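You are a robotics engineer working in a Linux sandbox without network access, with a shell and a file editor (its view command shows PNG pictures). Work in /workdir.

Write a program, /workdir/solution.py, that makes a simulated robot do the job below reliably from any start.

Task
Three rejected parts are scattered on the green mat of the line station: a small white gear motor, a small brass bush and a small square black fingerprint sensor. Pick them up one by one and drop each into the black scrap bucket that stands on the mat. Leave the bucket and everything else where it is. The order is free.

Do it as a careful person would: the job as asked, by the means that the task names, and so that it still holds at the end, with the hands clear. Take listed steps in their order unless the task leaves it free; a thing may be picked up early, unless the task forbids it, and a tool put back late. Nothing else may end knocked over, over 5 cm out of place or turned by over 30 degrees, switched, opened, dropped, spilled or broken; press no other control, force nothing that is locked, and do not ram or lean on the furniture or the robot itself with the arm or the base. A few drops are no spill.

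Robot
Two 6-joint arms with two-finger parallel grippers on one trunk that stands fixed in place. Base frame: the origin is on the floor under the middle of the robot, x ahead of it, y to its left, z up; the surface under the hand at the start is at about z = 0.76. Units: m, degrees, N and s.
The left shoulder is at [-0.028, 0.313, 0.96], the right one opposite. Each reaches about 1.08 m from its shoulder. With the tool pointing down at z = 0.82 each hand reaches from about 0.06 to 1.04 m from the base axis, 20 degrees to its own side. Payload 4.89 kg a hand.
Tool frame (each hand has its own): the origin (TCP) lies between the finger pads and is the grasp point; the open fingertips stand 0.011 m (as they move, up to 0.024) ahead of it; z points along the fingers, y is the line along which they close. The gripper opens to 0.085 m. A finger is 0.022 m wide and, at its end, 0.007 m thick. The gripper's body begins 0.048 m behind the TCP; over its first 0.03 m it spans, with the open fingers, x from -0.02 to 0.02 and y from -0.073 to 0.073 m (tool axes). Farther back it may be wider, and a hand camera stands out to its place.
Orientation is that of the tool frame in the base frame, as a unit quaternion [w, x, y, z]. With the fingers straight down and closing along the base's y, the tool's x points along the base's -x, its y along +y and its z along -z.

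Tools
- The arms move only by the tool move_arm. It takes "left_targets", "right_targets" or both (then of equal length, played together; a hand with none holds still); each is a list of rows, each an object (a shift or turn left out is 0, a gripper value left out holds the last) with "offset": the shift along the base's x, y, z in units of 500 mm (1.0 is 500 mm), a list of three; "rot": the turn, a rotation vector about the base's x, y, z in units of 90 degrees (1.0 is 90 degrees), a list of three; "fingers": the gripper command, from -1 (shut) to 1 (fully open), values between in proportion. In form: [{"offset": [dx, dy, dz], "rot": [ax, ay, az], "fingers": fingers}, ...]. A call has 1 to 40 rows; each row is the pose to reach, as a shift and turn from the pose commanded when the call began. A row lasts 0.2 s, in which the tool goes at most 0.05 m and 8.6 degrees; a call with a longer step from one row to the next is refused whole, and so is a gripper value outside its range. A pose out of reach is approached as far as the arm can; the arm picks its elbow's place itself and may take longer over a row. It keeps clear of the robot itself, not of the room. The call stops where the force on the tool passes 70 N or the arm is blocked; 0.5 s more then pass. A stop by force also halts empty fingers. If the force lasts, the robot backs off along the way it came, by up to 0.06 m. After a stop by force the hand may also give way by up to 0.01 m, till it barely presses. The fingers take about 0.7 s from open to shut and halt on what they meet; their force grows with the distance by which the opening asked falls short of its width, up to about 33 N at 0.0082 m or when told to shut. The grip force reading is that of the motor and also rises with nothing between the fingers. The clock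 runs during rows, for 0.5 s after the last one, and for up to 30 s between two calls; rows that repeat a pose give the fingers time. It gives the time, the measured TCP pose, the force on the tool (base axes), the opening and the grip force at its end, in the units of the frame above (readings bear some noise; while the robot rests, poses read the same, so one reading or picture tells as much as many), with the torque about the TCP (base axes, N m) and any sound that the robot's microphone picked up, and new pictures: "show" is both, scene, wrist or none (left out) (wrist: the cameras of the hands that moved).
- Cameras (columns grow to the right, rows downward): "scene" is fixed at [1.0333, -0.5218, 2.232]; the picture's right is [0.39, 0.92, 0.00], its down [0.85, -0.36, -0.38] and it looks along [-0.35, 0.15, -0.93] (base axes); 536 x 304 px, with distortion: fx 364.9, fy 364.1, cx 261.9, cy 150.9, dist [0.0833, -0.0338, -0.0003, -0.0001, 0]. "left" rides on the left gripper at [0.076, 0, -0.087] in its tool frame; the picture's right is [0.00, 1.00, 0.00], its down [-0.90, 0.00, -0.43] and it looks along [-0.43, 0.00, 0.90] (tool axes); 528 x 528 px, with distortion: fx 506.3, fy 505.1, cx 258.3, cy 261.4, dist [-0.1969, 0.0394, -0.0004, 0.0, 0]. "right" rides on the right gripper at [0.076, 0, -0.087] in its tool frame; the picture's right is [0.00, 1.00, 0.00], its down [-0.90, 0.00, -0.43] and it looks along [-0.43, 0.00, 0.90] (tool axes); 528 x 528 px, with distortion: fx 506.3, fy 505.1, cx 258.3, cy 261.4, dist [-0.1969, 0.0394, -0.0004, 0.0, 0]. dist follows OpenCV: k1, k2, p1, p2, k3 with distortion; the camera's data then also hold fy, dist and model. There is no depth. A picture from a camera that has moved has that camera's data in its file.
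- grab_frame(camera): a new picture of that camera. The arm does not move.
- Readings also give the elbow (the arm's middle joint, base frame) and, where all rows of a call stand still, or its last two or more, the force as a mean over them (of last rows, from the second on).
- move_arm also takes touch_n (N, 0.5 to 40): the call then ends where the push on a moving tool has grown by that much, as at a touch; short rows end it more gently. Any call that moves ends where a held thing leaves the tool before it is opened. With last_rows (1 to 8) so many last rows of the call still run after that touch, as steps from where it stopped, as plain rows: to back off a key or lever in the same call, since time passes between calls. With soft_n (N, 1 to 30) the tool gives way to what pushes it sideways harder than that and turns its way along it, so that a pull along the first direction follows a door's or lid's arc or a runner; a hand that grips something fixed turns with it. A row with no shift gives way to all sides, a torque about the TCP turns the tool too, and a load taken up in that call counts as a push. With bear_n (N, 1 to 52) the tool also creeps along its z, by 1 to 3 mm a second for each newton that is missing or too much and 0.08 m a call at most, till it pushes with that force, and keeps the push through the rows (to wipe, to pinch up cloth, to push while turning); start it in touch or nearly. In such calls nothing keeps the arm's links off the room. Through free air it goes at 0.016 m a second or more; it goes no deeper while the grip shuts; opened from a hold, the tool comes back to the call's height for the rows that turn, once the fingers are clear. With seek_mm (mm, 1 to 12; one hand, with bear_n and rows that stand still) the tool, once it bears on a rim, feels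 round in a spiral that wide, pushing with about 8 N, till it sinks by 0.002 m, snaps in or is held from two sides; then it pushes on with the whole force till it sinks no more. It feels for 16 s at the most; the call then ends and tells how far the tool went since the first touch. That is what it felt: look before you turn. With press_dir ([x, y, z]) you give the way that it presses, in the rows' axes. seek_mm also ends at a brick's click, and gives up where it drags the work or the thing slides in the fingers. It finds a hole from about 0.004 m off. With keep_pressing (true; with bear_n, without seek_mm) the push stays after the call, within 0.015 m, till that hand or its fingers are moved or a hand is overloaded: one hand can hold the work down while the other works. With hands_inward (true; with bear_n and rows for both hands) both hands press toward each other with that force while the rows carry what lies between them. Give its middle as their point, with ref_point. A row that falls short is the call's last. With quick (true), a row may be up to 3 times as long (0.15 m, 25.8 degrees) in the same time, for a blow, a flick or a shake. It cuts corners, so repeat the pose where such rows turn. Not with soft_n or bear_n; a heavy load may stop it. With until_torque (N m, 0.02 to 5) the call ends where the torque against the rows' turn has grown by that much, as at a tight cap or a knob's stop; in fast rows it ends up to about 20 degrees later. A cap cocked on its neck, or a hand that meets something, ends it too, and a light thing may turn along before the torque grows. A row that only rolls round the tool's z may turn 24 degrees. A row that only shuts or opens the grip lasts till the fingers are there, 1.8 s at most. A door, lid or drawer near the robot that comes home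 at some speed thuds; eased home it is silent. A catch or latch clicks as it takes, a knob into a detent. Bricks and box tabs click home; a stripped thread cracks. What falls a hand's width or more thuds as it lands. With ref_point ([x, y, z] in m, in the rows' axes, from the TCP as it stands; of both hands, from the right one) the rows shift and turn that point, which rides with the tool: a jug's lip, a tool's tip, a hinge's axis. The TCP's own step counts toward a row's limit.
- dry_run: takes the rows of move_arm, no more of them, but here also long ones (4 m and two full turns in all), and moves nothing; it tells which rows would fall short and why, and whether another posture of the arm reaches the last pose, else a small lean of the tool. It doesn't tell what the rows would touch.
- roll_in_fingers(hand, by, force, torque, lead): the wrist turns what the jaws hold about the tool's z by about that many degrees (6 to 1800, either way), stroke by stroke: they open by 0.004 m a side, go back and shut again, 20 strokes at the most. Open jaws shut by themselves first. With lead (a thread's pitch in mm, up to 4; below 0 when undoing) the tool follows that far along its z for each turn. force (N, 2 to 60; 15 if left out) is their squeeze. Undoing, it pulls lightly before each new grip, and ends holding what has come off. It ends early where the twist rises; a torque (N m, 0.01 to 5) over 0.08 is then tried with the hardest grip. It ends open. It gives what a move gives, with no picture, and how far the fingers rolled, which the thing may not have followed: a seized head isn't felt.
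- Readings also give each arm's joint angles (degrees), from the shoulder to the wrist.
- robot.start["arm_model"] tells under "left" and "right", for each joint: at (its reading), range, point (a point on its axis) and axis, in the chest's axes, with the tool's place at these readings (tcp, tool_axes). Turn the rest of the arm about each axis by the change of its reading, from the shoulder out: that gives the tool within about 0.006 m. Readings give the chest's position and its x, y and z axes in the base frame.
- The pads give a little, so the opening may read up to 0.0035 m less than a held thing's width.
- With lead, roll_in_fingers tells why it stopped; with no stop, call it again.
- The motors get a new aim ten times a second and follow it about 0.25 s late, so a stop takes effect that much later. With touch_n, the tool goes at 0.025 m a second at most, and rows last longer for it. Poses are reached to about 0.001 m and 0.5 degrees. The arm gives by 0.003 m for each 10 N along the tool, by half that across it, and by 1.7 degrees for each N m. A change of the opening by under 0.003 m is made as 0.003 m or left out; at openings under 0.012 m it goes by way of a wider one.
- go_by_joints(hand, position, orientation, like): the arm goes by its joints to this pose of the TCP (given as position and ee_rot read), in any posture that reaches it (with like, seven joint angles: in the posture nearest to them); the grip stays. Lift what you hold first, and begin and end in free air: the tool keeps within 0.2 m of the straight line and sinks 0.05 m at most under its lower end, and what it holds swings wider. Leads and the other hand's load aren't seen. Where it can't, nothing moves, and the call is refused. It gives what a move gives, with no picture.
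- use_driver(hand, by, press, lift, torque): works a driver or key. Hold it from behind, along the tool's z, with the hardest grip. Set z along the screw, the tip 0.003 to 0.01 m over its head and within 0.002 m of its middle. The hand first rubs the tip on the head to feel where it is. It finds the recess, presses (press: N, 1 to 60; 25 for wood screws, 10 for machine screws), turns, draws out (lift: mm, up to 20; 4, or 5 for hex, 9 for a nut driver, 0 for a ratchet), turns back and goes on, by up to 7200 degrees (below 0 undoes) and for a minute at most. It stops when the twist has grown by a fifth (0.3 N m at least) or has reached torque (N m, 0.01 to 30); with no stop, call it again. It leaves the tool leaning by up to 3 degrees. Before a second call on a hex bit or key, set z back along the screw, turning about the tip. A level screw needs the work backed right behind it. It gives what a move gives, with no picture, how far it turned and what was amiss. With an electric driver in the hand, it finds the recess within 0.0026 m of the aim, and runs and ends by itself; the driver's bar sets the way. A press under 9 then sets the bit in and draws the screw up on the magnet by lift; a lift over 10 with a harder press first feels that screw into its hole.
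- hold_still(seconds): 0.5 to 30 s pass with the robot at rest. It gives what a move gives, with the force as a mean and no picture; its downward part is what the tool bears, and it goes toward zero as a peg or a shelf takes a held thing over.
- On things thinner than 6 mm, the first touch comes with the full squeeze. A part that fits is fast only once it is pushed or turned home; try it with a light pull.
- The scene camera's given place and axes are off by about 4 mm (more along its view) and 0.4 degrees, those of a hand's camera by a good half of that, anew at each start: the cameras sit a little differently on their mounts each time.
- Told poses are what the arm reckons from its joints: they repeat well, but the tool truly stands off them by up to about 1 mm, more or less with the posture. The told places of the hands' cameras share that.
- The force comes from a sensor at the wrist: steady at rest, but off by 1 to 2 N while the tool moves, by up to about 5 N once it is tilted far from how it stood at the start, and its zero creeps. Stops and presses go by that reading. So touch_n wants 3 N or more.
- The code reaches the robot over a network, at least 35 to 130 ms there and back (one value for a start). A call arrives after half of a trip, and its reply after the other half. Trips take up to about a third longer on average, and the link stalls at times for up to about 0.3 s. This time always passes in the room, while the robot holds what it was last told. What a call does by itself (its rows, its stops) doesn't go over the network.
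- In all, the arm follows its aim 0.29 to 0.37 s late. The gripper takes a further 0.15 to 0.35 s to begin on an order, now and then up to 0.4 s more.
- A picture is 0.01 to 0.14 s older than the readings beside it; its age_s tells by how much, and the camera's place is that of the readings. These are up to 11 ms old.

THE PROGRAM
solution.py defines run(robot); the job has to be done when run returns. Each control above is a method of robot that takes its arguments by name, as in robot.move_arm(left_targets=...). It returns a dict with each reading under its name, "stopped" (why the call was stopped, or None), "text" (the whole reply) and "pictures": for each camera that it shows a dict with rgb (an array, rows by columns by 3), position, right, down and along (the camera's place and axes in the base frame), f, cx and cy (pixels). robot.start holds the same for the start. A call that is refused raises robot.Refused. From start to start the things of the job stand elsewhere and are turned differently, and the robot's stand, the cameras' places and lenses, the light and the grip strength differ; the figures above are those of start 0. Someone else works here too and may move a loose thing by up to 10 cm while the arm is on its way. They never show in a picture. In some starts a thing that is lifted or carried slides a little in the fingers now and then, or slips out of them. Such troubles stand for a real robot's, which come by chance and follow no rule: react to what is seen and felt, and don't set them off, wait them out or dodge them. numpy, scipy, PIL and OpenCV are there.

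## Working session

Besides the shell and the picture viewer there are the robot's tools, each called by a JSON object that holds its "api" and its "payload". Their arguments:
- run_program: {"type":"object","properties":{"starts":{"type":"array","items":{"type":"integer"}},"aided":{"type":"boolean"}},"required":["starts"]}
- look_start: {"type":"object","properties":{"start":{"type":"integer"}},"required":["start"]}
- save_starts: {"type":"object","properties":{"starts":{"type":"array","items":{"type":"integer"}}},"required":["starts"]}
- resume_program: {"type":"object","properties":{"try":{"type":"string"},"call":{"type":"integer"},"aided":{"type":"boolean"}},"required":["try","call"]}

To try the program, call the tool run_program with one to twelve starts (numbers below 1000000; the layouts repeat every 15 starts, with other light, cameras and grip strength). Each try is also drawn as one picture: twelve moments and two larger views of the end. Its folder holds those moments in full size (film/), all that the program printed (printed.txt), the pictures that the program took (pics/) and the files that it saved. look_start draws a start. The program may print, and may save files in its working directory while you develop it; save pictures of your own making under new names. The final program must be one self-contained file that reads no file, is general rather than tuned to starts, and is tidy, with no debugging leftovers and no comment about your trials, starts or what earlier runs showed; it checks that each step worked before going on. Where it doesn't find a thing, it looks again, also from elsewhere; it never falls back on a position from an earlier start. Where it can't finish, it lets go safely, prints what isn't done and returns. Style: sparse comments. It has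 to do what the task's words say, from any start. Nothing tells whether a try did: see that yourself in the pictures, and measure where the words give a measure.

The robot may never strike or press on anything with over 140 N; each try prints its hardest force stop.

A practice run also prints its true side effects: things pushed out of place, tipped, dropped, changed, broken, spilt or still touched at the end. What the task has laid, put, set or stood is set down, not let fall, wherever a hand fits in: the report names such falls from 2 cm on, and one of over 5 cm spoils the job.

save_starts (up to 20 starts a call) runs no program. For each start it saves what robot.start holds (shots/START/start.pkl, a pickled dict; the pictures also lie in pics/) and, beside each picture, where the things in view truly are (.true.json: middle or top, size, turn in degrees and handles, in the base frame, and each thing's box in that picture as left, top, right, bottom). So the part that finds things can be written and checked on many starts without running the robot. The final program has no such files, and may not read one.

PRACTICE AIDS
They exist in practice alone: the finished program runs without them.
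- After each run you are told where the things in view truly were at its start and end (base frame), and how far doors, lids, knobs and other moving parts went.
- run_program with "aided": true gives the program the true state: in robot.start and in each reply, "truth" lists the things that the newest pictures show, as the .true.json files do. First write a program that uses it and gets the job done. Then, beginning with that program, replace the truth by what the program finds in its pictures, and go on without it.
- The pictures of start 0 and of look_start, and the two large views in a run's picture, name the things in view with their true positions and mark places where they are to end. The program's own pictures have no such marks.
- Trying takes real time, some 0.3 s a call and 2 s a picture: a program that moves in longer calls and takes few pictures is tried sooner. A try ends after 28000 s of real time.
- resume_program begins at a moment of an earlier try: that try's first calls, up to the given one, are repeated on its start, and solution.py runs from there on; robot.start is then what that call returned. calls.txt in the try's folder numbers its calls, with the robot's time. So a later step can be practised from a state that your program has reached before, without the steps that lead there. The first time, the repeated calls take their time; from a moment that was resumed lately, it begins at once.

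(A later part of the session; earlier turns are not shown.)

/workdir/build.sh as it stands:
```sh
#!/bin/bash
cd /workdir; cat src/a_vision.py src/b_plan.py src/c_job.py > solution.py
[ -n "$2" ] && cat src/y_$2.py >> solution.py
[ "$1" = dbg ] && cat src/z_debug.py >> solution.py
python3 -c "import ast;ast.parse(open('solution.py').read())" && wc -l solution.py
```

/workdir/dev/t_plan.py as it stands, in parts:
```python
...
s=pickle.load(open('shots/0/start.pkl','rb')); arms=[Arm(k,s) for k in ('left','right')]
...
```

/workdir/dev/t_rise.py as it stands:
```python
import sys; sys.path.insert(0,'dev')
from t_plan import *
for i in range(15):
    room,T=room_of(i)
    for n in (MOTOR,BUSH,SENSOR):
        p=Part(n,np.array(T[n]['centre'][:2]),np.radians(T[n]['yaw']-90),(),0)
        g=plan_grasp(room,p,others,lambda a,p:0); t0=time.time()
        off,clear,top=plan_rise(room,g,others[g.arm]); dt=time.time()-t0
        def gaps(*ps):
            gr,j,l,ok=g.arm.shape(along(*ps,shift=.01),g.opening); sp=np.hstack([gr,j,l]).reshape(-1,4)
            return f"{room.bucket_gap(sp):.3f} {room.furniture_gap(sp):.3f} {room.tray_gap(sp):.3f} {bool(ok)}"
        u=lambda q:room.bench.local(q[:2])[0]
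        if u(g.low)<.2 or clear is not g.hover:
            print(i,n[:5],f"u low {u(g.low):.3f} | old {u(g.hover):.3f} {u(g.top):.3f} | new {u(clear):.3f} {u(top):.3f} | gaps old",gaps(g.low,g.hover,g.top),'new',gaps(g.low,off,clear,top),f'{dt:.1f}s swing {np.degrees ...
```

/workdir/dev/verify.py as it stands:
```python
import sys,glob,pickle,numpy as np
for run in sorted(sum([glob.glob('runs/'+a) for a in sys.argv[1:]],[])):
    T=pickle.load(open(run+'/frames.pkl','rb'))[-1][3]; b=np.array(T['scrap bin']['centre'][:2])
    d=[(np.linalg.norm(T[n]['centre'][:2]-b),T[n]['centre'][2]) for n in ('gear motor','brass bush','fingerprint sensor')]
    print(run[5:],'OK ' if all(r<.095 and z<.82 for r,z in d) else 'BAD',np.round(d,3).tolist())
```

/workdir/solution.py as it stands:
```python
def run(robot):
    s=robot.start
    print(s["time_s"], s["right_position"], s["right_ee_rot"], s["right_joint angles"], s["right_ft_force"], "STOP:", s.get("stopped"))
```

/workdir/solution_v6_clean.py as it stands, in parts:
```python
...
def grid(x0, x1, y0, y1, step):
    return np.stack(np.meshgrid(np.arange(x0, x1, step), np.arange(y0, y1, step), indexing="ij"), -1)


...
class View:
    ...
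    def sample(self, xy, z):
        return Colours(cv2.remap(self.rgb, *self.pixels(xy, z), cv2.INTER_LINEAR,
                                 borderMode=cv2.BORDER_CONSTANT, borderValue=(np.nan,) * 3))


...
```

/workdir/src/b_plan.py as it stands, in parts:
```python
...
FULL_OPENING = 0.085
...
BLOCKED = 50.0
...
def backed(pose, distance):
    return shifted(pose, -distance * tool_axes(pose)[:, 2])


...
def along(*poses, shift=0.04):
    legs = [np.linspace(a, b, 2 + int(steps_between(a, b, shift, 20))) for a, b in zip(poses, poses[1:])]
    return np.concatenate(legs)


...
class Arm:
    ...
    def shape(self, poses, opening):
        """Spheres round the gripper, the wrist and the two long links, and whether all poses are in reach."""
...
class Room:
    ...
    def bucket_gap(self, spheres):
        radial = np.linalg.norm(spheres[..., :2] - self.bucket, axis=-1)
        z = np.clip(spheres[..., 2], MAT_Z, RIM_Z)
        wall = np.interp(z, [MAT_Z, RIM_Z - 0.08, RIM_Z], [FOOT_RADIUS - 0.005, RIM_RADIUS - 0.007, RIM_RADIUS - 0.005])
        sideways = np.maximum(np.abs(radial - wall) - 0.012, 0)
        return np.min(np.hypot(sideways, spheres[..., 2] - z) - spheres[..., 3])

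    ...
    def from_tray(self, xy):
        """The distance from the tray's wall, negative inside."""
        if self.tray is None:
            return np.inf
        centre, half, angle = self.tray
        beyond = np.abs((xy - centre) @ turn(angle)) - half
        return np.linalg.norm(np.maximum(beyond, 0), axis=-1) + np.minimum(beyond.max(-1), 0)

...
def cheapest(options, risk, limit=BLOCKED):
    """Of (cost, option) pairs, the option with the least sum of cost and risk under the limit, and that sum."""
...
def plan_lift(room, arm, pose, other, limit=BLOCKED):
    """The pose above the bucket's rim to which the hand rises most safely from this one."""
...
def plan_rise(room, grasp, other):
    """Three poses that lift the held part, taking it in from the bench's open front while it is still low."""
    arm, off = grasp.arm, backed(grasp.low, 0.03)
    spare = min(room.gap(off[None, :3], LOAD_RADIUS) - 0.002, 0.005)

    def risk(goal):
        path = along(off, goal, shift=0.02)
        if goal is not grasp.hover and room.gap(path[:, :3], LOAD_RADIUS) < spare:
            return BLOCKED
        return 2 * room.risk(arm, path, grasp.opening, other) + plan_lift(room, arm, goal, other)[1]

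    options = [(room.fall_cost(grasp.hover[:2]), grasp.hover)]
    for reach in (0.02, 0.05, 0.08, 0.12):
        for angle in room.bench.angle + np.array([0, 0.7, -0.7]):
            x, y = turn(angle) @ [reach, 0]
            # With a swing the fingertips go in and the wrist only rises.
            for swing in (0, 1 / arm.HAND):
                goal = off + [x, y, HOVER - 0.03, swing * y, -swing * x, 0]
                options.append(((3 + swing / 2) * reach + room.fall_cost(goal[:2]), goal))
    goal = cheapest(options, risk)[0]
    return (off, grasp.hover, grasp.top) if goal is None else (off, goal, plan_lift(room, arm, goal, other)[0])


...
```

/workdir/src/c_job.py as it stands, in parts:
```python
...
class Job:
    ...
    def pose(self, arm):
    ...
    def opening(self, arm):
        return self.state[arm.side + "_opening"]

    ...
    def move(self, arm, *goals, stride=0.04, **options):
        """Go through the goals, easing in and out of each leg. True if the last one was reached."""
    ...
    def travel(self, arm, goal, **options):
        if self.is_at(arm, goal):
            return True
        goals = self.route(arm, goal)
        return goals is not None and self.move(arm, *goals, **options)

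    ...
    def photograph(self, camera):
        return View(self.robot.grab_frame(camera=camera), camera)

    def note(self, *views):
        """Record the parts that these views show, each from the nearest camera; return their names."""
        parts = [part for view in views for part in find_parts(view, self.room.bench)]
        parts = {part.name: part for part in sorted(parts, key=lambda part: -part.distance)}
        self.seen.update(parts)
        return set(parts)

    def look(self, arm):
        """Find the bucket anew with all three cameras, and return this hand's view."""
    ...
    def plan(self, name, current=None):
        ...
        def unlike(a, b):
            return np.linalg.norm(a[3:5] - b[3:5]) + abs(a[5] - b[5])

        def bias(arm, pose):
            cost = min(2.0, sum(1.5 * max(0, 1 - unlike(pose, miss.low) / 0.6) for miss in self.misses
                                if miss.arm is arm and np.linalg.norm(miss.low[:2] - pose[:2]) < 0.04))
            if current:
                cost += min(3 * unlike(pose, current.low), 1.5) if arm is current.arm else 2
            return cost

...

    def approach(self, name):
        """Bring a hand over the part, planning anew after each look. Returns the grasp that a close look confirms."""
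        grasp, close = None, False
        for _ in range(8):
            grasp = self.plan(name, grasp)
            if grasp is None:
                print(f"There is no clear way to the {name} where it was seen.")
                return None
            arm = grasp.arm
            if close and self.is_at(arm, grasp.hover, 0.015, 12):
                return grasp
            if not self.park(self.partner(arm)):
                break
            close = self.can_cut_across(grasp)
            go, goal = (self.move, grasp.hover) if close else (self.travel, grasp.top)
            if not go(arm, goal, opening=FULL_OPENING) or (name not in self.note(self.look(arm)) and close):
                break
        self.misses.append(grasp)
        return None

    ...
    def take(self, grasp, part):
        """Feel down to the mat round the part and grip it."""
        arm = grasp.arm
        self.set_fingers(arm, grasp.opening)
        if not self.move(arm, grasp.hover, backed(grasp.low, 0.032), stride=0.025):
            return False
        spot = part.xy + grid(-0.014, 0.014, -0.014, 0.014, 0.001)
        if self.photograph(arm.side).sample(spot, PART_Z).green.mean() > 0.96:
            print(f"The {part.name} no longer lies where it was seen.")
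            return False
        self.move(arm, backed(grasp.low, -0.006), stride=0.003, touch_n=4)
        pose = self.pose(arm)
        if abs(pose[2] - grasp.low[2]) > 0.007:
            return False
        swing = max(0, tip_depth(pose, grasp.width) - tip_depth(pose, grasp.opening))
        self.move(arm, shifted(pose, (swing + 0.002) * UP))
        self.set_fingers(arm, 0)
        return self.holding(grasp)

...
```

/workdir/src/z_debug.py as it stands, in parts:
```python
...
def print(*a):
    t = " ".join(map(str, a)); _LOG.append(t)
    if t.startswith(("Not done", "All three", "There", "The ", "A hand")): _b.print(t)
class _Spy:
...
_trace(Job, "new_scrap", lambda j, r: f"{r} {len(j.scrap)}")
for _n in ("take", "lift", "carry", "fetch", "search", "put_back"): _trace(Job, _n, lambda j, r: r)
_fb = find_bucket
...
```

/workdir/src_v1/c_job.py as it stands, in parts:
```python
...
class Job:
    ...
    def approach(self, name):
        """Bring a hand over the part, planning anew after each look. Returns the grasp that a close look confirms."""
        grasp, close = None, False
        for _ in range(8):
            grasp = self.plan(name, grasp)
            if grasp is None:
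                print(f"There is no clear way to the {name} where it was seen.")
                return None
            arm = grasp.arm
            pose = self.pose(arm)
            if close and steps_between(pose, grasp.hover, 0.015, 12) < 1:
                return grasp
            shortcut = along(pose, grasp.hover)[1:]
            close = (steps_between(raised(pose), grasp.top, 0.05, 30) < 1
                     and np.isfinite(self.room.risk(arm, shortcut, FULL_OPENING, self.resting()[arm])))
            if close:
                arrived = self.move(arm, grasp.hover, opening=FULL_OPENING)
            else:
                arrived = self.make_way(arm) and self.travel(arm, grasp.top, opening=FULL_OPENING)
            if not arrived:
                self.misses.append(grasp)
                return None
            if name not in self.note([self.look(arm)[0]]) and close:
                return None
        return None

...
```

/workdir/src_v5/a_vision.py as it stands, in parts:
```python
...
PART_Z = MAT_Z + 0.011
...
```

```bash
cd /workdir && rm -rf src_v6 && cp -r src src_v6 && python3 - <<'E'
def rep(a,b):
    global s
    assert s.count(a)==1,a; s=s.replace(a,b)
p='src/b_plan.py'; s=open(p).read()
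rep('''grasp.opening, other) + plan_lift(room, arm, goal, other)[1]
''','''grasp.opening, other) + plan_lift(room, arm, goal, other, np.inf)[1]
''')
rep('''    goal = cheapest(options, risk)[0]
    return (off, grasp.hover, grasp.top) if goal is None else (off, goal, plan_lift(room, arm, goal, other)[0])
''','''    goal = cheapest(options, risk, np.inf)[0]
    return off, goal, plan_lift(room, arm, goal, other, np.inf)[0]
''')
rep('''            return BLOCKED
        return 2 *''','''            return np.inf
        return 2 *''')
open(p,'w').write(s)

p='src/c_job.py'; s=open(p).read()
rep('''min(3 * unlike(pose, current.low), 1.5)''','''min(10 * unlike(pose, current.low), 1.5)''')
rep('''    def approach(self, name):
''','''    def descend(self, arm, goal):
        """Feel the way to the goal and return the view from there, or None if something is in the way."""
        def gap():
            path = along(self.pose(arm), goal, shift=0.02)
            return self.room.bucket_gap(np.hstack(arm.shape(path, min(self.opening(arm), FULL_OPENING))[:3]))

        # Someone may shift the bucket, so the hand stops to look as it goes down beside it.
        stages = along(self.pose(arm), goal, shift=0.07)[1:] if gap() < 0.11 else [goal]
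        for stage in stages:
            reached = self.move(arm, stage, stride=0.02, touch_n=8)
            view = self.look(arm)
            if not reached or gap() < -0.003:
                print("Something is in the hand's way.")
                return None
        return view

    def approach(self, name):
''')
rep('''            go, goal = (self.move, grasp.hover) if close else (self.travel, grasp.top)
            if not go(arm, goal, opening=FULL_OPENING) or (name not in self.note(self.look(arm)) and close):
                break
''','''            if close:
                view = self.descend(arm, grasp.hover)
            else:
                view = self.travel(arm, grasp.top, opening=FULL_OPENING) and self.look(arm)
            if not view or (name not in self.note(view) and close):
                break
''')
rep('''        if not self.move(arm, grasp.hover, backed(grasp.low, 0.032), stride=0.025):
            return False
        spot = part.xy + grid(-0.014, 0.014, -0.014, 0.014, 0.001)
        if self.photograph(arm.side).sample(spot, PART_Z).green.mean() > 0.96:
''','''        view = self.move(arm, grasp.hover) and self.descend(arm, backed(grasp.low, 0.032))
        if not view:
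            return False
        spot = part.xy + grid(-0.014, 0.014, -0.014, 0.014, 0.001)
        if view.sample(spot, PART_Z).green.mean() > 0.96:
''')
rep('''        arm = grasp.arm
        off, clear, top''','''        arm = grasp.arm
        self.look(arm)
        off, clear, top''')
open(p,'w').write(s)
E
sed -i 's/("take", "lift", "carry"/("take", "lift", "carry"/; s/"The ", "A hand"/"The ", "A hand", "Something"/' src/z_debug.py; ./build.sh dbg; awk 'length>120' src/[abc]*.py; python3 dev/t_rise.py | cut -c1-62 | head -12
```

```text
1025 solution.py
0 brass u low 0.149 | old 0.149 0.149 | new 0.169 0.169 | gaps
1 gear  u low 0.178 | old 0.178 0.178 | new 0.178 0.178 | gaps
1 brass u low 0.009 | old -0.004 0.145 | new 0.066 0.162 | gap
1 finge u low 0.071 | old 0.078 0.170 | new 0.165 0.165 | gaps
2 gear  u low 0.035 | old 0.010 0.178 | new 0.147 0.147 | gaps
2 brass u low 0.029 | old 0.003 0.163 | new 0.060 0.162 | gaps
2 finge u low 0.122 | old 0.122 0.171 | new 0.172 0.172 | gaps
3 gear  u low 0.196 | old 0.196 0.196 | new 0.212 0.212 | gaps
3 brass u low 0.027 | old 0.027 0.195 | new 0.147 0.147 | gaps
3 finge u low 0.101 | old 0.101 0.150 | new 0.181 0.181 | gaps
4 gear  u low 0.159 | old 0.159 0.159 | new 0.179 0.179 | gaps
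4 finge u low 0.096 | old 0.096 0.144 | new 0.176 0.176 | gaps
```

{"api": "run_program", "payload": {"starts": [4019,166,167,168], "aided": true}}

```text
start 4019: the program ran to its end; ended at 233 s after 181 calls; force stops 0; side effects: none; picture: runs/028_start4019/film.png
truly, at the start (base frame, m): gear motor middle [0.405, -0.182, 0.771], turned 9.0 degrees; scrap bin middle [0.541, -0.441, 0.895], turned -91.0 degrees; brass bush middle [0.466, -0.052, 0.768], turned -160.0 degrees; fingerprint sensor middle [0.392, -0.524, 0.766], turned -84.0 degrees
truly, at the end (base frame, m): gear motor middle [0.488, -0.465, 0.78], turned -139.0 degrees; scrap bin middle [0.541, -0.441, 0.895], turned -91.0 degrees; brass bush middle [0.547, -0.423, 0.772], turned -140.0 degrees; fingerprint sensor middle [0.538, -0.473, 0.77], turned -78.0 degrees
The brass bush slipped out of the fingers.
All three parts are in the scrap bucket.
fetch failed: 1 other stops: 1

start 166: the program ran to its end; ended at 222 s after 177 calls; force stops 0; side effects: none; picture: runs/028_start166/film.png
truly, at the start (base frame, m): gear motor middle [0.499, 0.0, 0.771], turned 92.0 degrees; scrap bin middle [0.494, -0.28, 0.895], turned -85.0 degrees; brass bush middle [0.332, -0.132, 0.768], turned -121.0 degrees; fingerprint sensor middle [0.391, -0.466, 0.766], turned -141.0 degrees
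truly, at the end (base frame, m): gear motor middle [0.485, -0.301, 0.78], turned 166.0 degrees; scrap bin middle [0.494, -0.28, 0.895], turned -85.0 degrees
The fingerprint sensor no longer lies where it was seen.
The fingers did not get hold of the fingerprint sensor.
All three parts are in the scrap bucket.
fetch failed: 1 other stops: 0

start 167: the program ran to its end; ended at 190 s after 147 calls; force stops 0; side effects: none; picture: runs/028_start167/film.png
truly, at the start (base frame, m): gear motor middle [0.369, -0.08, 0.771], turned -117.0 degrees; scrap bin middle [0.467, -0.379, 0.895], turned -8.0 degrees; brass bush middle [0.354, -0.175, 0.768], turned 115.0 degrees; fingerprint sensor middle [0.443, -0.737, 0.766], turned 147.0 degrees
truly, at the end (base frame, m): gear motor middle [0.471, -0.331, 0.775], turned -171.0 degrees; scrap bin middle [0.467, -0.379, 0.895], turned -7.0 degrees; brass bush middle [0.527, -0.427, 0.775], turned 160.0 degrees; fingerprint sensor middle [0.426, -0.412, 0.77], turned 153.0 degrees
All three parts are in the scrap bucket.
fetch failed: 0 other stops: 0

start 168: the program ran to its end; ended at 206 s after 159 calls; force stops 0; side effects: none; picture: runs/028_start168/film.png
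truly, at the start (base frame, m): gear motor middle [0.524, -0.278, 0.771], turned -157.0 degrees; scrap bin middle [0.622, -0.462, 0.895], turned -94.0 degrees; brass bush middle [0.35, -0.33, 0.768], turned -19.0 degrees; fingerprint sensor middle [0.424, -0.741, 0.766], turned 119.0 degrees
truly, at the end (base frame, m): gear motor middle [0.678, -0.478, 0.775], turned 146.0 degrees; scrap bin middle [0.622, -0.462, 0.895], turned -94.0 degrees; brass bush middle [0.63, -0.464, 0.772], turned -26.0 degrees; fingerprint sensor middle [0.56, -0.468, 0.776], turned 92.0 degrees
The brass bush no longer lies where it was seen.
The fingers did not get hold of the brass bush.
All three parts are in the scrap bucket.
fetch failed: 1 other stops: 0
```

```bash
cd /workdir && python3 dev/verify.py '028_*'; for r in runs/028_*; do echo $r "not seen:" $(grep -c "bucket not seen" $r/log.txt) "looks:" $(grep -c "^look()" $r/log.txt); grep "^look()" $r/log.txt | sed 's/.*err//' | sort | uniq -c | sort -rn | tr -s ' ' | tr '\n' ';'; echo; done
cat > src/y_stale.py <<'E'


_survey, _look2, _descend = Job.survey, Job.look, Job.descend
def _s(self):
    r = _survey(self); self.room.bucket = np.array([0.541, -0.441]); self.stale = True; return r
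def _l2(self, arm):
    v = _look2(self, arm)
    if self.stale: self.room.bucket = np.array([0.541, -0.441])
    return v
def _d(self, arm, goal):
    self.stale = False; return _descend(self, arm, goal)
Job.survey, Job.look, Job.descend = _s, _l2, _d
E
./build.sh dbg stale
```

```text
028_start166 OK  [[0.023, 0.78], [0.074, 0.772], [0.068, 0.77]]
028_start167 OK  [[0.048, 0.775], [0.077, 0.775], [0.053, 0.77]]
028_start168 OK  [[0.058, 0.775], [0.008, 0.772], [0.062, 0.776]]
028_start4019 OK  [[0.058, 0.78], [0.019, 0.772], [0.032, 0.77]]
runs/028_start166 not seen: 0 looks: 35
 7 [ 2. -5.]; 6 [ 3. -5.]; 6 [ 1. -5.]; 4 [ 4. -5.]; 4 [ 1. -2.]; 2 [ 4. -4.]; 2 [ 1. -3.]; 1 [ 4. -3.]; 1 [ 2. -4.]; 1 [ 2. -3.]; 1 [ 1. -4.];
runs/028_start167 not seen: 0 looks: 29
 21 [ 1. -2.]; 3 [ 0. -2.]; 2 [-0. -2.]; 2 [ 1. -3.]; 1 [-1. -2.];
runs/028_start168 not seen: 0 looks: 31
 14 [ 4. -2.]; 10 [ 3. -2.]; 2 [ 3. -3.]; 2 [ 2. -2.]; 1 [-0. -0.]; 1 [ 4. -3.]; 1 [ 1. -1.];
runs/028_start4019 not seen: 0 looks: 35
 10 [-3. -8.]; 8 [-3. -7.]; 2 [-3. -6.]; 2 [-2. -7.]; 2 [-2. -6.]; 2 [-2. -4.]; 2 [-2. -3.]; 1 [-3. -5.]; 1 [-3. -4.]; 1 [-2. -5.]; 1 [-2. -2.]; 1 [-2. -1.]; 1 [-1. -3.]; 1 [-1. -2.];
1037 solution.py
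```

{"api": "resume_program", "payload": {"try": "026_start4019", "call": 12, "aided": true}}

```text
start 4019: the program crashed; ended at 18 s after 0 calls; force stops 1, the hardest at 86 N; side effects: none; picture: runs/029_start4019/film.png
truly, at the start (base frame, m): gear motor middle [0.405, -0.182, 0.771], turned 9.0 degrees; scrap bin middle [0.541, -0.441, 0.895], turned -91.0 degrees; brass bush middle [0.466, -0.052, 0.768], turned -160.0 degrees; fingerprint sensor middle [0.392, -0.524, 0.766], turned -84.0 degrees
truly, at the end (base frame, m): gear motor middle [0.405, -0.182, 0.771], turned 9.0 degrees; scrap bin middle [0.522, -0.498, 0.895], turned -95.0 degrees; brass bush middle [0.466, -0.052, 0.768], turned -160.0 degrees; fingerprint sensor middle [0.392, -0.524, 0.766], turned -84.0 degrees; antistatic brush middle [0.658, -0.728, 0.766], turned 80.0 degrees
fetch failed: 0 other stops: 0
Traceback (most recent call last):
  File "solution.py", line 1034, in run
    try: _run(spy)
         ~~~~^^^^^
  File "solution.py", line 960, in run
    Job(robot).work()
    ~~~~~~~~~~~~~~~^^
  File "solution.py", line 949, in work
    if not self.survey():
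           ~~~~~~~~~~~^^
  File "solution.py", line 1014, in g
    r = f(self, *a, **k)
  File "solution.py", line 965, in _s
    r = _survey(self); self.room.bucket = np.array([0.541, -0.441]); self.stale = True; return r
  File "solution.py", line 719, in survey
    views = [View(self.robot.start, arm.side) for arm in self.arms]
             ~~~~^^^^^^^^^^^^^^^^^^^^^^^^^^^^
  File "solution.py", line 42, in __init__
    self.picture = picture = reply["pictures"][camera]
                             ~~~~~~~~~~~~~~~~~^^^^^^^^
KeyError: 'left'
```

```bash
cd /workdir && sed -i 's/^    r = _survey(self); /    self.robot.start["pictures"] = {c: self.robot.grab_frame(camera=c)["pictures"][c] for c in ("left", "right")}\n    r = _survey(self); /' src/y_stale.py && ./build.sh dbg stale
```

```text
1038 solution.py
```

{"api": "resume_program", "payload": {"try": "026_start4019", "call": 12, "aided": true}}

```text
start 4019: the program ran to its end; ended at 291 s after 190 calls; force stops 1, the hardest at 86 N; side effects: none; picture: runs/030_start4019/film.png
truly, at the start (base frame, m): gear motor middle [0.405, -0.182, 0.771], turned 9.0 degrees; scrap bin middle [0.541, -0.441, 0.895], turned -91.0 degrees; brass bush middle [0.466, -0.052, 0.768], turned -160.0 degrees; fingerprint sensor middle [0.392, -0.524, 0.766], turned -84.0 degrees
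truly, at the end (base frame, m): gear motor middle [0.591, -0.5, 0.78], turned 158.0 degrees; scrap bin middle [0.522, -0.498, 0.895], turned -95.0 degrees; brass bush middle [0.521, -0.499, 0.772], turned 153.0 degrees; fingerprint sensor middle [0.475, -0.519, 0.77], turned 45.0 degrees
Something is in the hand's way.
The fingers did not get hold of the brass bush.
The fingers did not get hold of the brass bush.
All three parts are in the scrap bucket.
fetch failed: 3 other stops: 0
```

```bash
cd /workdir && r=$(ls -d runs/030_*); python3 dev/verify.py '030_*'; sed '/^fetch(fingerprint sensor) -> True/q' $r/log.txt | cut -c1-210
```

```text
030_start4019 OK  [[0.069, 0.78], [0.001, 0.772], [0.051, 0.77]]
 t=22.3 move_arm right rows=15 [0.3293, -0.6198, 1.2593] open=0.0852 F=[0.4, 0.4, 0.1]  
   TEXT stops so far: 1, the hardest at 86 N
 t=25.4 move_arm left rows=12 [0.3601, -0.0999, 1.2594] open=0.0852 F=[-0.1, 0.0, 0.2]  
   TEXT stops so far: 1, the hardest at 86 N
note() -> brass bush [ 0.465 -0.06 ] err [-1. -8.] a0 c0; gear motor [ 0.408 -0.186] err [ 3. -4.] a281 c0; fingerprint sensor [ 0.391 -0.527] err [-1. -3.] a0 c88
survey() -> [0.319 0.036] 0.0 [ 0.541 -0.441] err [19. 57.]
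plan(fingerprint sensor) -> right [ 0.39  -0.531  0.784] yaw 75 lean [  0. -16.] w 0.021
 t=30.4 move_arm left rows=12 [0.3798, 0.1997, 1.2007] open=0.0852 F=[-0.4, -0.9, 0.1]  
   TEXT stops so far: 1, the hardest at 86 N
 t=33.7 move_arm right rows=13 [0.4602, -0.6361, 1.126] open=0.0852 F=[-0.1, 1.2, 0.3]  
   TEXT stops so far: 1, the hardest at 86 N
look() -> #5 bucket [ 0.541 -0.441] err [19. 57.]
note() -> fingerprint sensor [ 0.39  -0.527] err [-2. -3.] a0 c0
plan(fingerprint sensor) -> right [ 0.389 -0.53   0.784] yaw 75 lean [ -0. -16.] w 0.021
 t=37.9 move_arm right rows=7 [0.4407, -0.6164, 1.0645] open=0.0852 F=[0.4, 1.0, 0.7]  
   TEXT stops so far: 1, the hardest at 86 N
look() -> #8 bucket [ 0.522 -0.504] err [ 0. -6.]
Something is in the hand's way.
fetch(fingerprint sensor) -> False
 t=40.9 move_arm right rows=10 [0.5221, -0.7143, 1.1544] open=0.0852 F=[0.0, 0.2, 0.0]  
   TEXT stops so far: 1, the hardest at 86 N
look() -> #11 bucket [ 0.521 -0.503] err [-1. -5.]
note() -> fingerprint sensor [ 0.392 -0.527] err [-0. -3.] a0 c6
search(fingerprint sensor) -> True
plan(fingerprint sensor) -> right [ 0.386 -0.533  0.784] yaw 45 lean [ -0. -32.] w 0.021
 t=47.1 move_arm right rows=10 [0.4537, -0.7037, 1.1254] open=0.0852 F=[0.5, 1.5, 0.9]  
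   TEXT stops so far: 1, the hardest at 86 N
look() -> #14 bucket [ 0.52  -0.501] err [-2. -3.]
note() -> 
plan(fingerprint sensor) -> right [ 0.386 -0.533  0.784] yaw 45 lean [ -0. -32.] w 0.021
 t=52.8 move_arm right rows=7 [0.4327, -0.6767, 1.0743] open=0.0852 F=[-0.1, 1.6, 0.7]  
   TEXT stops so far: 1, the hardest at 86 N
look() -> #17 bucket [ 0.52 -0.5 ] err [-2. -2.]
 t=56.4 move_arm right rows=7 [0.4119, -0.65, 1.0222] open=0.0852 F=[0.9, 2.0, 0.5]  
   TEXT stops so far: 1, the hardest at 86 N
look() -> #20 bucket [ 0.52 -0.5 ] err [-2. -2.]
 t=60.0 move_arm right rows=7 [0.3901, -0.6236, 0.9719] open=0.0852 F=[0.9, 1.8, 0.0]  
   TEXT stops so far: 1, the hardest at 86 N
look() -> #23 bucket [ 0.519 -0.501] err [-3. -3.]
 t=63.7 move_arm right rows=7 [0.3706, -0.5967, 0.9205] open=0.0852 F=[0.5, 2.0, 0.1]  
   TEXT stops so far: 1, the hardest at 86 N
look() -> #26 bucket [ 0.519 -0.501] err [-3. -3.]
 t=67.6 move_arm right rows=7 [0.3478, -0.5701, 0.869] open=0.0852 F=[0.5, 2.0, 0.5]  
   TEXT stops so far: 1, the hardest at 86 N
look() -> #29 bucket [ 0.519 -0.503] err [-3. -5.]
note() -> fingerprint sensor [ 0.389 -0.525] err [-3. -1.] a0 c0
plan(fingerprint sensor) -> right [ 0.379 -0.535  0.784] yaw 45 lean [ -0. -32.] w 0.021
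 t=72.8 move_arm right rows=1 [0.3479, -0.5701, 0.869] open=0.0432 F=[0.5, 2.1, 0.5]  
   TEXT stops so far: 1, the hardest at 86 N
 t=73.8 move_arm right rows=2 [0.3422, -0.5719, 0.8688] open=0.0432 F=[0.4, 2.0, 0.3]  
   TEXT stops so far: 1, the hardest at 86 N
 t=77.3 move_arm right rows=7 [0.3667, -0.5474, 0.8114] open=0.0432 F=[0.1, 1.7, 0.4]  
   TEXT stops so far: 1, the hardest at 86 N
look() -> #32 bucket [ 0.519 -0.504] err [-3. -6.]
 t=81.0 move_arm right rows=16 [0.3796, -0.5353, 0.7841] open=0.0432 F=[0.4, 1.8, 1.1]  STOP stopped in row 14 (right hand): the force on the tool changed by as much as was asked; the commanded pose now 
   TEXT stops so far: 1, the hardest at 86 N
 t=82.1 move_arm right rows=2 [0.3791, -0.5351, 0.7877] open=0.0432 F=[0.2, 2.3, -0.1]  
   TEXT stops so far: 1, the hardest at 86 N
 t=83.3 move_arm right rows=1 [0.3791, -0.5351, 0.7878] open=0.0224 F=[-0.1, 1.8, 1.2]  
   TEXT stops so far: 1, the hardest at 86 N
take() -> True
look() -> #35 bucket [ 0.519 -0.505] err [-3. -7.]
 t=86.5 move_arm right rows=11 [0.3419, -0.5725, 0.8687] open=0.0224 F=[0.3, 2.0, 0.3]  
   TEXT stops so far: 1, the hardest at 86 N
   TRUTH t=86.5 fingerprint sensor [0.392, -0.523, 0.766] -> [0.354, -0.56, 0.847] tilt 1
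 t=90.0 move_arm right rows=14 [0.4434, -0.7086, 1.1255] open=0.0224 F=[0.1, 2.4, 0.0]  
   TEXT stops so far: 1, the hardest at 86 N
   TRUTH t=90.0 fingerprint sensor [0.354, -0.56, 0.847] -> [0.456, -0.696, 1.104] tilt 2
lift() -> True
 t=92.8 move_arm right rows=11 [0.519, -0.5054, 1.1247] open=0.0224 F=[-0.1, 0.2, -0.5]  
   TEXT stops so far: 1, the hardest at 86 N
   TRUTH t=92.8 fingerprint sensor [0.456, -0.696, 1.104] -> [0.521, -0.503, 1.098] tilt 31
look() -> #38 bucket [ 0.519 -0.506] err [-3. -8.]
 t=99.7 move_arm right rows=11 [0.5194, -0.5051, 0.9802] open=0.0224 F=[-0.3, -0.1, -0.3]  
   TEXT stops so far: 1, the hardest at 86 N
   TRUTH t=99.7 fingerprint sensor [0.521, -0.503, 1.098] -> [0.521, -0.503, 0.953] tilt 32
carry() -> True
 t=101.4 move_arm right rows=1 [0.5194, -0.505, 0.9803] open=0.0852 F=[-0.3, -0.3, -0.2] {'heard': 'thud'} 
   TEXT heard: thud
   TEXT stops so far: 1, the hardest at 86 N
   TRUTH t=101.4 fingerprint sensor [0.521, -0.503, 0.953] -> [0.475, -0.519, 0.77] tilt 180
 t=105.8 move_arm right rows=19 [0.5003, -0.4965, 1.1248] open=0.0852 F=[0.0, 0.4, 0.4]  
   TEXT stops so far: 1, the hardest at 86 N
look() -> #41 bucket [ 0.519 -0.506] err [-3. -8.]
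new_scrap() -> True 289
fetch(fingerprint sensor) -> True
```

```bash
cd /workdir && ls runs | tail -5 && cat runs/030_start4019/printed.txt | head -50 && wc -l runs/030_start4019/log.txt && cat runs/030_start4019/log.txt | cut -c1-220 | head -200
```

```text
028_start167
028_start168
028_start4019
029_start4019
030_start4019
Something is in the hand's way.
The fingers did not get hold of the brass bush.
The fingers did not get hold of the brass bush.
All three parts are in the scrap bucket.
fetch failed: 3 other stops: 0
267 runs/030_start4019/log.txt
 t=22.3 move_arm right rows=15 [0.3293, -0.6198, 1.2593] open=0.0852 F=[0.4, 0.4, 0.1]  
   TEXT stops so far: 1, the hardest at 86 N
 t=25.4 move_arm left rows=12 [0.3601, -0.0999, 1.2594] open=0.0852 F=[-0.1, 0.0, 0.2]  
   TEXT stops so far: 1, the hardest at 86 N
note() -> brass bush [ 0.465 -0.06 ] err [-1. -8.] a0 c0; gear motor [ 0.408 -0.186] err [ 3. -4.] a281 c0; fingerprint sensor [ 0.391 -0.527] err [-1. -3.] a0 c88
survey() -> [0.319 0.036] 0.0 [ 0.541 -0.441] err [19. 57.]
plan(fingerprint sensor) -> right [ 0.39  -0.531  0.784] yaw 75 lean [  0. -16.] w 0.021
 t=30.4 move_arm left rows=12 [0.3798, 0.1997, 1.2007] open=0.0852 F=[-0.4, -0.9, 0.1]  
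   TEXT stops so far: 1, the hardest at 86 N
 t=33.7 move_arm right rows=13 [0.4602, -0.6361, 1.126] open=0.0852 F=[-0.1, 1.2, 0.3]  
   TEXT stops so far: 1, the hardest at 86 N
look() -> #5 bucket [ 0.541 -0.441] err [19. 57.]
note() -> fingerprint sensor [ 0.39  -0.527] err [-2. -3.] a0 c0
plan(fingerprint sensor) -> right [ 0.389 -0.53   0.784] yaw 75 lean [ -0. -16.] w 0.021
 t=37.9 move_arm right rows=7 [0.4407, -0.6164, 1.0645] open=0.0852 F=[0.4, 1.0, 0.7]  
   TEXT stops so far: 1, the hardest at 86 N
look() -> #8 bucket [ 0.522 -0.504] err [ 0. -6.]
Something is in the hand's way.
fetch(fingerprint sensor) -> False
 t=40.9 move_arm right rows=10 [0.5221, -0.7143, 1.1544] open=0.0852 F=[0.0, 0.2, 0.0]  
   TEXT stops so far: 1, the hardest at 86 N
look() -> #11 bucket [ 0.521 -0.503] err [-1. -5.]
note() -> fingerprint sensor [ 0.392 -0.527] err [-0. -3.] a0 c6
search(fingerprint sensor) -> True
plan(fingerprint sensor) -> right [ 0.386 -0.533  0.784] yaw 45 lean [ -0. -32.] w 0.021
 t=47.1 move_arm right rows=10 [0.4537, -0.7037, 1.1254] open=0.0852 F=[0.5, 1.5, 0.9]  
   TEXT stops so far: 1, the hardest at 86 N
look() -> #14 bucket [ 0.52  -0.501] err [-2. -3.]
note() -> 
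plan(fingerprint sensor) -> right [ 0.386 -0.533  0.784] yaw 45 lean [ -0. -32.] w 0.021
 t=52.8 move_arm right rows=7 [0.4327, -0.6767, 1.0743] open=0.0852 F=[-0.1, 1.6, 0.7]  
   TEXT stops so far: 1, the hardest at 86 N
look() -> #17 bucket [ 0.52 -0.5 ] err [-2. -2.]
 t=56.4 move_arm right rows=7 [0.4119, -0.65, 1.0222] open=0.0852 F=[0.9, 2.0, 0.5]  
   TEXT stops so far: 1, the hardest at 86 N
look() -> #20 bucket [ 0.52 -0.5 ] err [-2. -2.]
 t=60.0 move_arm right rows=7 [0.3901, -0.6236, 0.9719] open=0.0852 F=[0.9, 1.8, 0.0]  
   TEXT stops so far: 1, the hardest at 86 N
look() -> #23 bucket [ 0.519 -0.501] err [-3. -3.]
 t=63.7 move_arm right rows=7 [0.3706, -0.5967, 0.9205] open=0.0852 F=[0.5, 2.0, 0.1]  
   TEXT stops so far: 1, the hardest at 86 N
look() -> #26 bucket [ 0.519 -0.501] err [-3. -3.]
 t=67.6 move_arm right rows=7 [0.3478, -0.5701, 0.869] open=0.0852 F=[0.5, 2.0, 0.5]  
   TEXT stops so far: 1, the hardest at 86 N
look() -> #29 bucket [ 0.519 -0.503] err [-3. -5.]
note() -> fingerprint sensor [ 0.389 -0.525] err [-3. -1.] a0 c0
plan(fingerprint sensor) -> right [ 0.379 -0.535  0.784] yaw 45 lean [ -0. -32.] w 0.021
 t=72.8 move_arm right rows=1 [0.3479, -0.5701, 0.869] open=0.0432 F=[0.5, 2.1, 0.5]  
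   TEXT stops so far: 1, the hardest at 86 N
 t=73.8 move_arm right rows=2 [0.3422, -0.5719, 0.8688] open=0.0432 F=[0.4, 2.0, 0.3]  
   TEXT stops so far: 1, the hardest at 86 N
 t=77.3 move_arm right rows=7 [0.3667, -0.5474, 0.8114] open=0.0432 F=[0.1, 1.7, 0.4]  
   TEXT stops so far: 1, the hardest at 86 N
look() -> #32 bucket [ 0.519 -0.504] err [-3. -6.]
 t=81.0 move_arm right rows=16 [0.3796, -0.5353, 0.7841] open=0.0432 F=[0.4, 1.8, 1.1]  STOP stopped in row 14 (right hand): the force on the tool changed by as much as was asked; the commanded pose now 
   TEXT stops so far: 1, the hardest at 86 N
 t=82.1 move_arm right rows=2 [0.3791, -0.5351, 0.7877] open=0.0432 F=[0.2, 2.3, -0.1]  
   TEXT stops so far: 1, the hardest at 86 N
 t=83.3 move_arm right rows=1 [0.3791, -0.5351, 0.7878] open=0.0224 F=[-0.1, 1.8, 1.2]  
   TEXT stops so far: 1, the hardest at 86 N
take() -> True
look() -> #35 bucket [ 0.519 -0.505] err [-3. -7.]
 t=86.5 move_arm right rows=11 [0.3419, -0.5725, 0.8687] open=0.0224 F=[0.3, 2.0, 0.3]  
   TEXT stops so far: 1, the hardest at 86 N
   TRUTH t=86.5 fingerprint sensor [0.392, -0.523, 0.766] -> [0.354, -0.56, 0.847] tilt 1
 t=90.0 move_arm right rows=14 [0.4434, -0.7086, 1.1255] open=0.0224 F=[0.1, 2.4, 0.0]  
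   TEXT stops so far: 1, the hardest at 86 N
   TRUTH t=90.0 fingerprint sensor [0.354, -0.56, 0.847] -> [0.456, -0.696, 1.104] tilt 2
lift() -> True
 t=92.8 move_arm right rows=11 [0.519, -0.5054, 1.1247] open=0.0224 F=[-0.1, 0.2, -0.5]  
   TEXT stops so far: 1, the hardest at 86 N
   TRUTH t=92.8 fingerprint sensor [0.456, -0.696, 1.104] -> [0.521, -0.503, 1.098] tilt 31
look() -> #38 bucket [ 0.519 -0.506] err [-3. -8.]
 t=99.7 move_arm right rows=11 [0.5194, -0.5051, 0.9802] open=0.0224 F=[-0.3, -0.1, -0.3]  
   TEXT stops so far: 1, the hardest at 86 N
   TRUTH t=99.7 fingerprint sensor [0.521, -0.503, 1.098] -> [0.521, -0.503, 0.953] tilt 32
carry() -> True
 t=101.4 move_arm right rows=1 [0.5194, -0.505, 0.9803] open=0.0852 F=[-0.3, -0.3, -0.2] {'heard': 'thud'} 
   TEXT heard: thud
   TEXT stops so far: 1, the hardest at 86 N
   TRUTH t=101.4 fingerprint sensor [0.521, -0.503, 0.953] -> [0.475, -0.519, 0.77] tilt 180
 t=105.8 move_arm right rows=19 [0.5003, -0.4965, 1.1248] open=0.0852 F=[0.0, 0.4, 0.4]  
   TEXT stops so far: 1, the hardest at 86 N
look() -> #41 bucket [ 0.519 -0.506] err [-3. -8.]
new_scrap() -> True 289
fetch(fingerprint sensor) -> True
plan(brass bush) -> right [ 0.465 -0.06   0.782] yaw 30 lean [0. 0.] w 0.021
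 t=109.8 move_arm right rows=14 [0.4646, -0.0595, 1.1248] open=0.0852 F=[-0.3, 0.1, -0.5]  
   TEXT stops so far: 1, the hardest at 86 N
look() -> #44 bucket [ 0.519 -0.506] err [-3. -8.]
note() -> brass bush [ 0.462 -0.051] err [-4.  1.] a0 c0
plan(brass bush) -> right [ 0.462 -0.051  0.782] yaw 30 lean [0. 0.] w 0.021
 t=121.0 move_arm right rows=16 [0.463, -0.0514, 0.8823] open=0.0852 F=[-0.7, 0.2, 0.3]  
   TEXT stops so far: 1, the hardest at 86 N
look() -> #47 bucket [ 0.519 -0.504] err [-3. -6.]
note() -> brass bush [ 0.464 -0.051] err [-2.  1.] a0 c0
plan(brass bush) -> right [ 0.464 -0.051  0.782] yaw 30 lean [0. 0.] w 0.021
 t=123.1 move_arm right rows=1 [0.4629, -0.0515, 0.8824] open=0.0436 F=[-0.7, 0.2, 0.4]  
   TEXT stops so far: 1, the hardest at 86 N
 t=124.1 move_arm right rows=2 [0.4634, -0.0511, 0.8824] open=0.0436 F=[-0.8, -0.1, -0.1]  
   TEXT stops so far: 1, the hardest at 86 N
 t=127.7 move_arm right rows=7 [0.4639, -0.0509, 0.814] open=0.0436 F=[0.3, 0.2, -0.2]  
   TEXT stops so far: 1, the hardest at 86 N
look() -> #50 bucket [ 0.52  -0.504] err [-2. -6.]
 t=130.0 move_arm right rows=16 [0.4643, -0.051, 0.8042] open=0.0436 F=[-0.4, -0.1, 0.0]  STOP stopped in row 7 (right hand): the force on the tool changed by as much as was asked; the commanded pose now l
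   TEXT stops so far: 1, the hardest at 86 N
take() -> False
The fingers did not get hold of the brass bush.
 t=130.8 move_arm right rows=1 [0.4643, -0.051, 0.8043] open=0.0432 F=[-0.5, -0.3, 0.0]  
   TEXT stops so far: 1, the hardest at 86 N
 t=133.0 move_arm right rows=7 [0.4633, -0.0507, 0.8822] open=0.0436 F=[-0.1, -0.2, -0.8]  
   TEXT stops so far: 1, the hardest at 86 N
fetch(brass bush) -> False
 t=139.1 move_arm right rows=27 [0.4572, -0.0008, 1.1249] open=0.0852 F=[0.3, -0.4, -0.9]  
   TEXT stops so far: 1, the hardest at 86 N
look() -> #53 bucket [ 0.52  -0.505] err [-2. -7.]
note() -> brass bush [ 0.469 -0.047] err [3. 5.] a0 c11; gear motor [ 0.407 -0.177] err [2. 5.] a279 c0
search(brass bush) -> True
plan(brass bush) -> right [ 0.469 -0.047  0.782] yaw -15 lean [0. 0.] w 0.021
 t=142.8 move_arm right rows=12 [0.4696, -0.0479, 1.1248] open=0.0852 F=[-0.4, 0.0, -0.2]  
   TEXT stops so far: 1, the hardest at 86 N
look() -> #56 bucket [ 0.519 -0.506] err [-3. -8.]
note() -> brass bush [ 0.464 -0.048] err [-2.  4.] a0 c0; gear motor [ 0.403 -0.178] err [-2.  4.] a279 c0
plan(brass bush) -> right [ 0.464 -0.048  0.782] yaw -15 lean [0. 0.] w 0.021
 t=154.0 move_arm right rows=16 [0.4632, -0.0479, 0.8824] open=0.0852 F=[-0.5, -0.2, -0.2]  
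   TEXT stops so far: 1, the hardest at 86 N
look() -> #59 bucket [ 0.52  -0.504] err [-2. -6.]
note() -> brass bush [ 0.465 -0.049] err [-1.  3.] a0 c0
plan(brass bush) -> right [ 0.465 -0.049  0.782] yaw -15 lean [0. 0.] w 0.021
 t=156.1 move_arm right rows=1 [0.4637, -0.0474, 0.8824] open=0.0436 F=[-0.4, 0.2, -0.7]  
   TEXT stops so far: 1, the hardest at 86 N
 t=157.1 move_arm right rows=2 [0.4643, -0.0498, 0.8824] open=0.0436 F=[-0.2, 0.5, -0.5]  
   TEXT stops so far: 1, the hardest at 86 N
 t=160.7 move_arm right rows=7 [0.4649, -0.0492, 0.814] open=0.0436 F=[0.1, -0.2, 0.2]  
   TEXT stops so far: 1, the hardest at 86 N
look() -> #62 bucket [ 0.521 -0.505] err [-1. -7.]
 t=162.8 move_arm right rows=16 [0.4655, -0.0491, 0.8066] open=0.0436 F=[0.3, -0.7, 0.0]  STOP stopped in row 6 (right hand): the force on the tool changed by as much as was asked; the commanded pose now l
   TEXT stops so far: 1, the hardest at 86 N
take() -> False
The fingers did not get hold of the brass bush.
 t=163.6 move_arm right rows=1 [0.4653, -0.049, 0.8067] open=0.0436 F=[0.4, -0.6, 0.0]  
   TEXT stops so far: 1, the hardest at 86 N
 t=165.7 move_arm right rows=7 [0.4641, -0.05, 0.8825] open=0.0436 F=[-0.1, 0.7, -0.2]  
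   TEXT stops so far: 1, the hardest at 86 N
fetch(brass bush) -> False
 t=170.5 move_arm right rows=21 [0.4588, 0.0002, 1.1248] open=0.0852 F=[-0.3, 0.0, -0.2]  
   TEXT stops so far: 1, the hardest at 86 N
look() -> #65 bucket [ 0.52  -0.506] err [-2. -8.]
note() -> brass bush [ 0.469 -0.047] err [3. 5.] a0 c7; gear motor [ 0.407 -0.177] err [2. 5.] a280 c0
search(brass bush) -> True
plan(brass bush) -> right [ 0.469 -0.047  0.782] yaw 75 lean [0. 0.] w 0.021
 t=174.8 move_arm right rows=15 [0.4659, -0.0328, 1.1248] open=0.0852 F=[0.4, 0.5, -0.9]  
   TEXT stops so far: 1, the hardest at 86 N
 t=177.2 move_arm right rows=8 [0.4685, -0.0467, 1.1252] open=0.0852 F=[0.0, 0.8, -0.7]  
   TEXT stops so far: 1, the hardest at 86 N
look() -> #68 bucket [ 0.52  -0.506] err [-2. -8.]
note() -> brass bush [ 0.463 -0.054] err [-3. -2.] a0 c0
plan(brass bush) -> right [ 0.463 -0.054  0.782] yaw 75 lean [0. 0.] w 0.021
 t=188.4 move_arm right rows=16 [0.4635, -0.0537, 0.8825] open=0.0852 F=[-0.4, 0.0, 0.3]  
   TEXT stops so far: 1, the hardest at 86 N
look() -> #71 bucket [ 0.521 -0.505] err [-1. -7.]
note() -> brass bush [ 0.464 -0.053] err [-2. -1.] a0 c0
plan(brass bush) -> right [ 0.464 -0.053  0.782] yaw 75 lean [0. 0.] w 0.021
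 t=191.2 move_arm right rows=1 [0.4634, -0.0537, 0.8826] open=0.0432 F=[-0.2, 0.0, 0.3]  
   TEXT stops so far: 1, the hardest at 86 N
 t=192.2 move_arm right rows=2 [0.4644, -0.0533, 0.8817] open=0.0432 F=[-0.2, -0.4, 0.1]  
   TEXT stops so far: 1, the hardest at 86 N
 t=195.8 move_arm right rows=7 [0.4641, -0.0533, 0.8144] open=0.0432 F=[-0.2, -0.3, -0.1]  
   TEXT stops so far: 1, the hardest at 86 N
look() -> #74 bucket [ 0.521 -0.505] err [-1. -7.]
 t=199.6 move_arm right rows=16 [0.464, -0.0537, 0.7817] open=0.0432 F=[0.3, -0.2, 1.0]  STOP stopped in row 14 (right hand): the force on the tool changed by as much as was asked; the commanded pose now 
   TEXT stops so far: 1, the hardest at 86 N
 t=200.6 move_arm right rows=2 [0.4637, -0.0541, 0.7857] open=0.0432 F=[-0.3, 0.6, -0.3]  
   TEXT stops so far: 1, the hardest at 86 N
 t=202.6 move_arm right rows=1 [0.4637, -0.0541, 0.7857] open=0.0216 F=[-0.4, 0.5, -0.4]  
   TEXT stops so far: 1, the hardest at 86 N
take() -> True
look() -> #77 bucket [ 0.52  -0.502] err [-2. -4.]
 t=205.8 move_arm right rows=11 [0.4847, -0.0528, 0.8824] open=0.0216 F=[0.0, 0.6, -0.9]  
   TEXT stops so far: 1, the hardest at 86 N
   TRUTH t=205.8 brass bush [0.465, -0.052, 0.768] -> [0.485, -0.05, 0.865] tilt 0
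 t=208.8 move_arm right rows=12 [0.4827, -0.0529, 1.1249] open=0.0216 F=[-0.4, -0.1, -0.7]  
   TEXT stops so far: 1, the hardest at 86 N
   TRUTH t=208.8 brass bush [0.485, -0.05, 0.865] -> [0.483, -0.05, 1.107] tilt 1
lift() -> True
 t=213.3 move_arm right rows=19 [0.5209, -0.5014, 1.1247] open=0.0216 F=[0.1, 0.3, -0.6]  
   TEXT stops so far: 1, the hardest at 86 N
   TRUTH t=213.3 brass bush [0.483, -0.05, 1.107] -> [0.521, -0.499, 1.107] tilt 0
look() -> #80 bucket [ 0.52  -0.503] err [-2. -5.]
 t=220.2 move_arm right rows=11 [0.5209, -0.5019, 0.9802] open=0.0216 F=[-0.1, 0.2, -0.5]  
   TEXT stops so far: 1, the hardest at 86 N
   TRUTH t=220.2 brass bush [0.521, -0.498, 1.107] -> [0.521, -0.499, 0.962] tilt 0
carry() -> True
 t=222.0 move_arm right rows=1 [0.5209, -0.5018, 0.9803] open=0.0852 F=[-0.2, -0.1, -0.4] {'heard': 'thud'} 
   TEXT heard: thud
   TEXT stops so far: 1, the hardest at 86 N
   TRUTH t=222.0 brass bush [0.521, -0.499, 0.962] -> [0.521, -0.499, 0.772] tilt 0
 t=227.1 move_arm right rows=22 [0.5022, -0.4941, 1.1247] open=0.0852 F=[-0.4, 0.4, -0.5]  
   TEXT stops so far: 1, the hardest at 86 N
look() -> #83 bucket [ 0.52  -0.505] err [-2. -7.]
```

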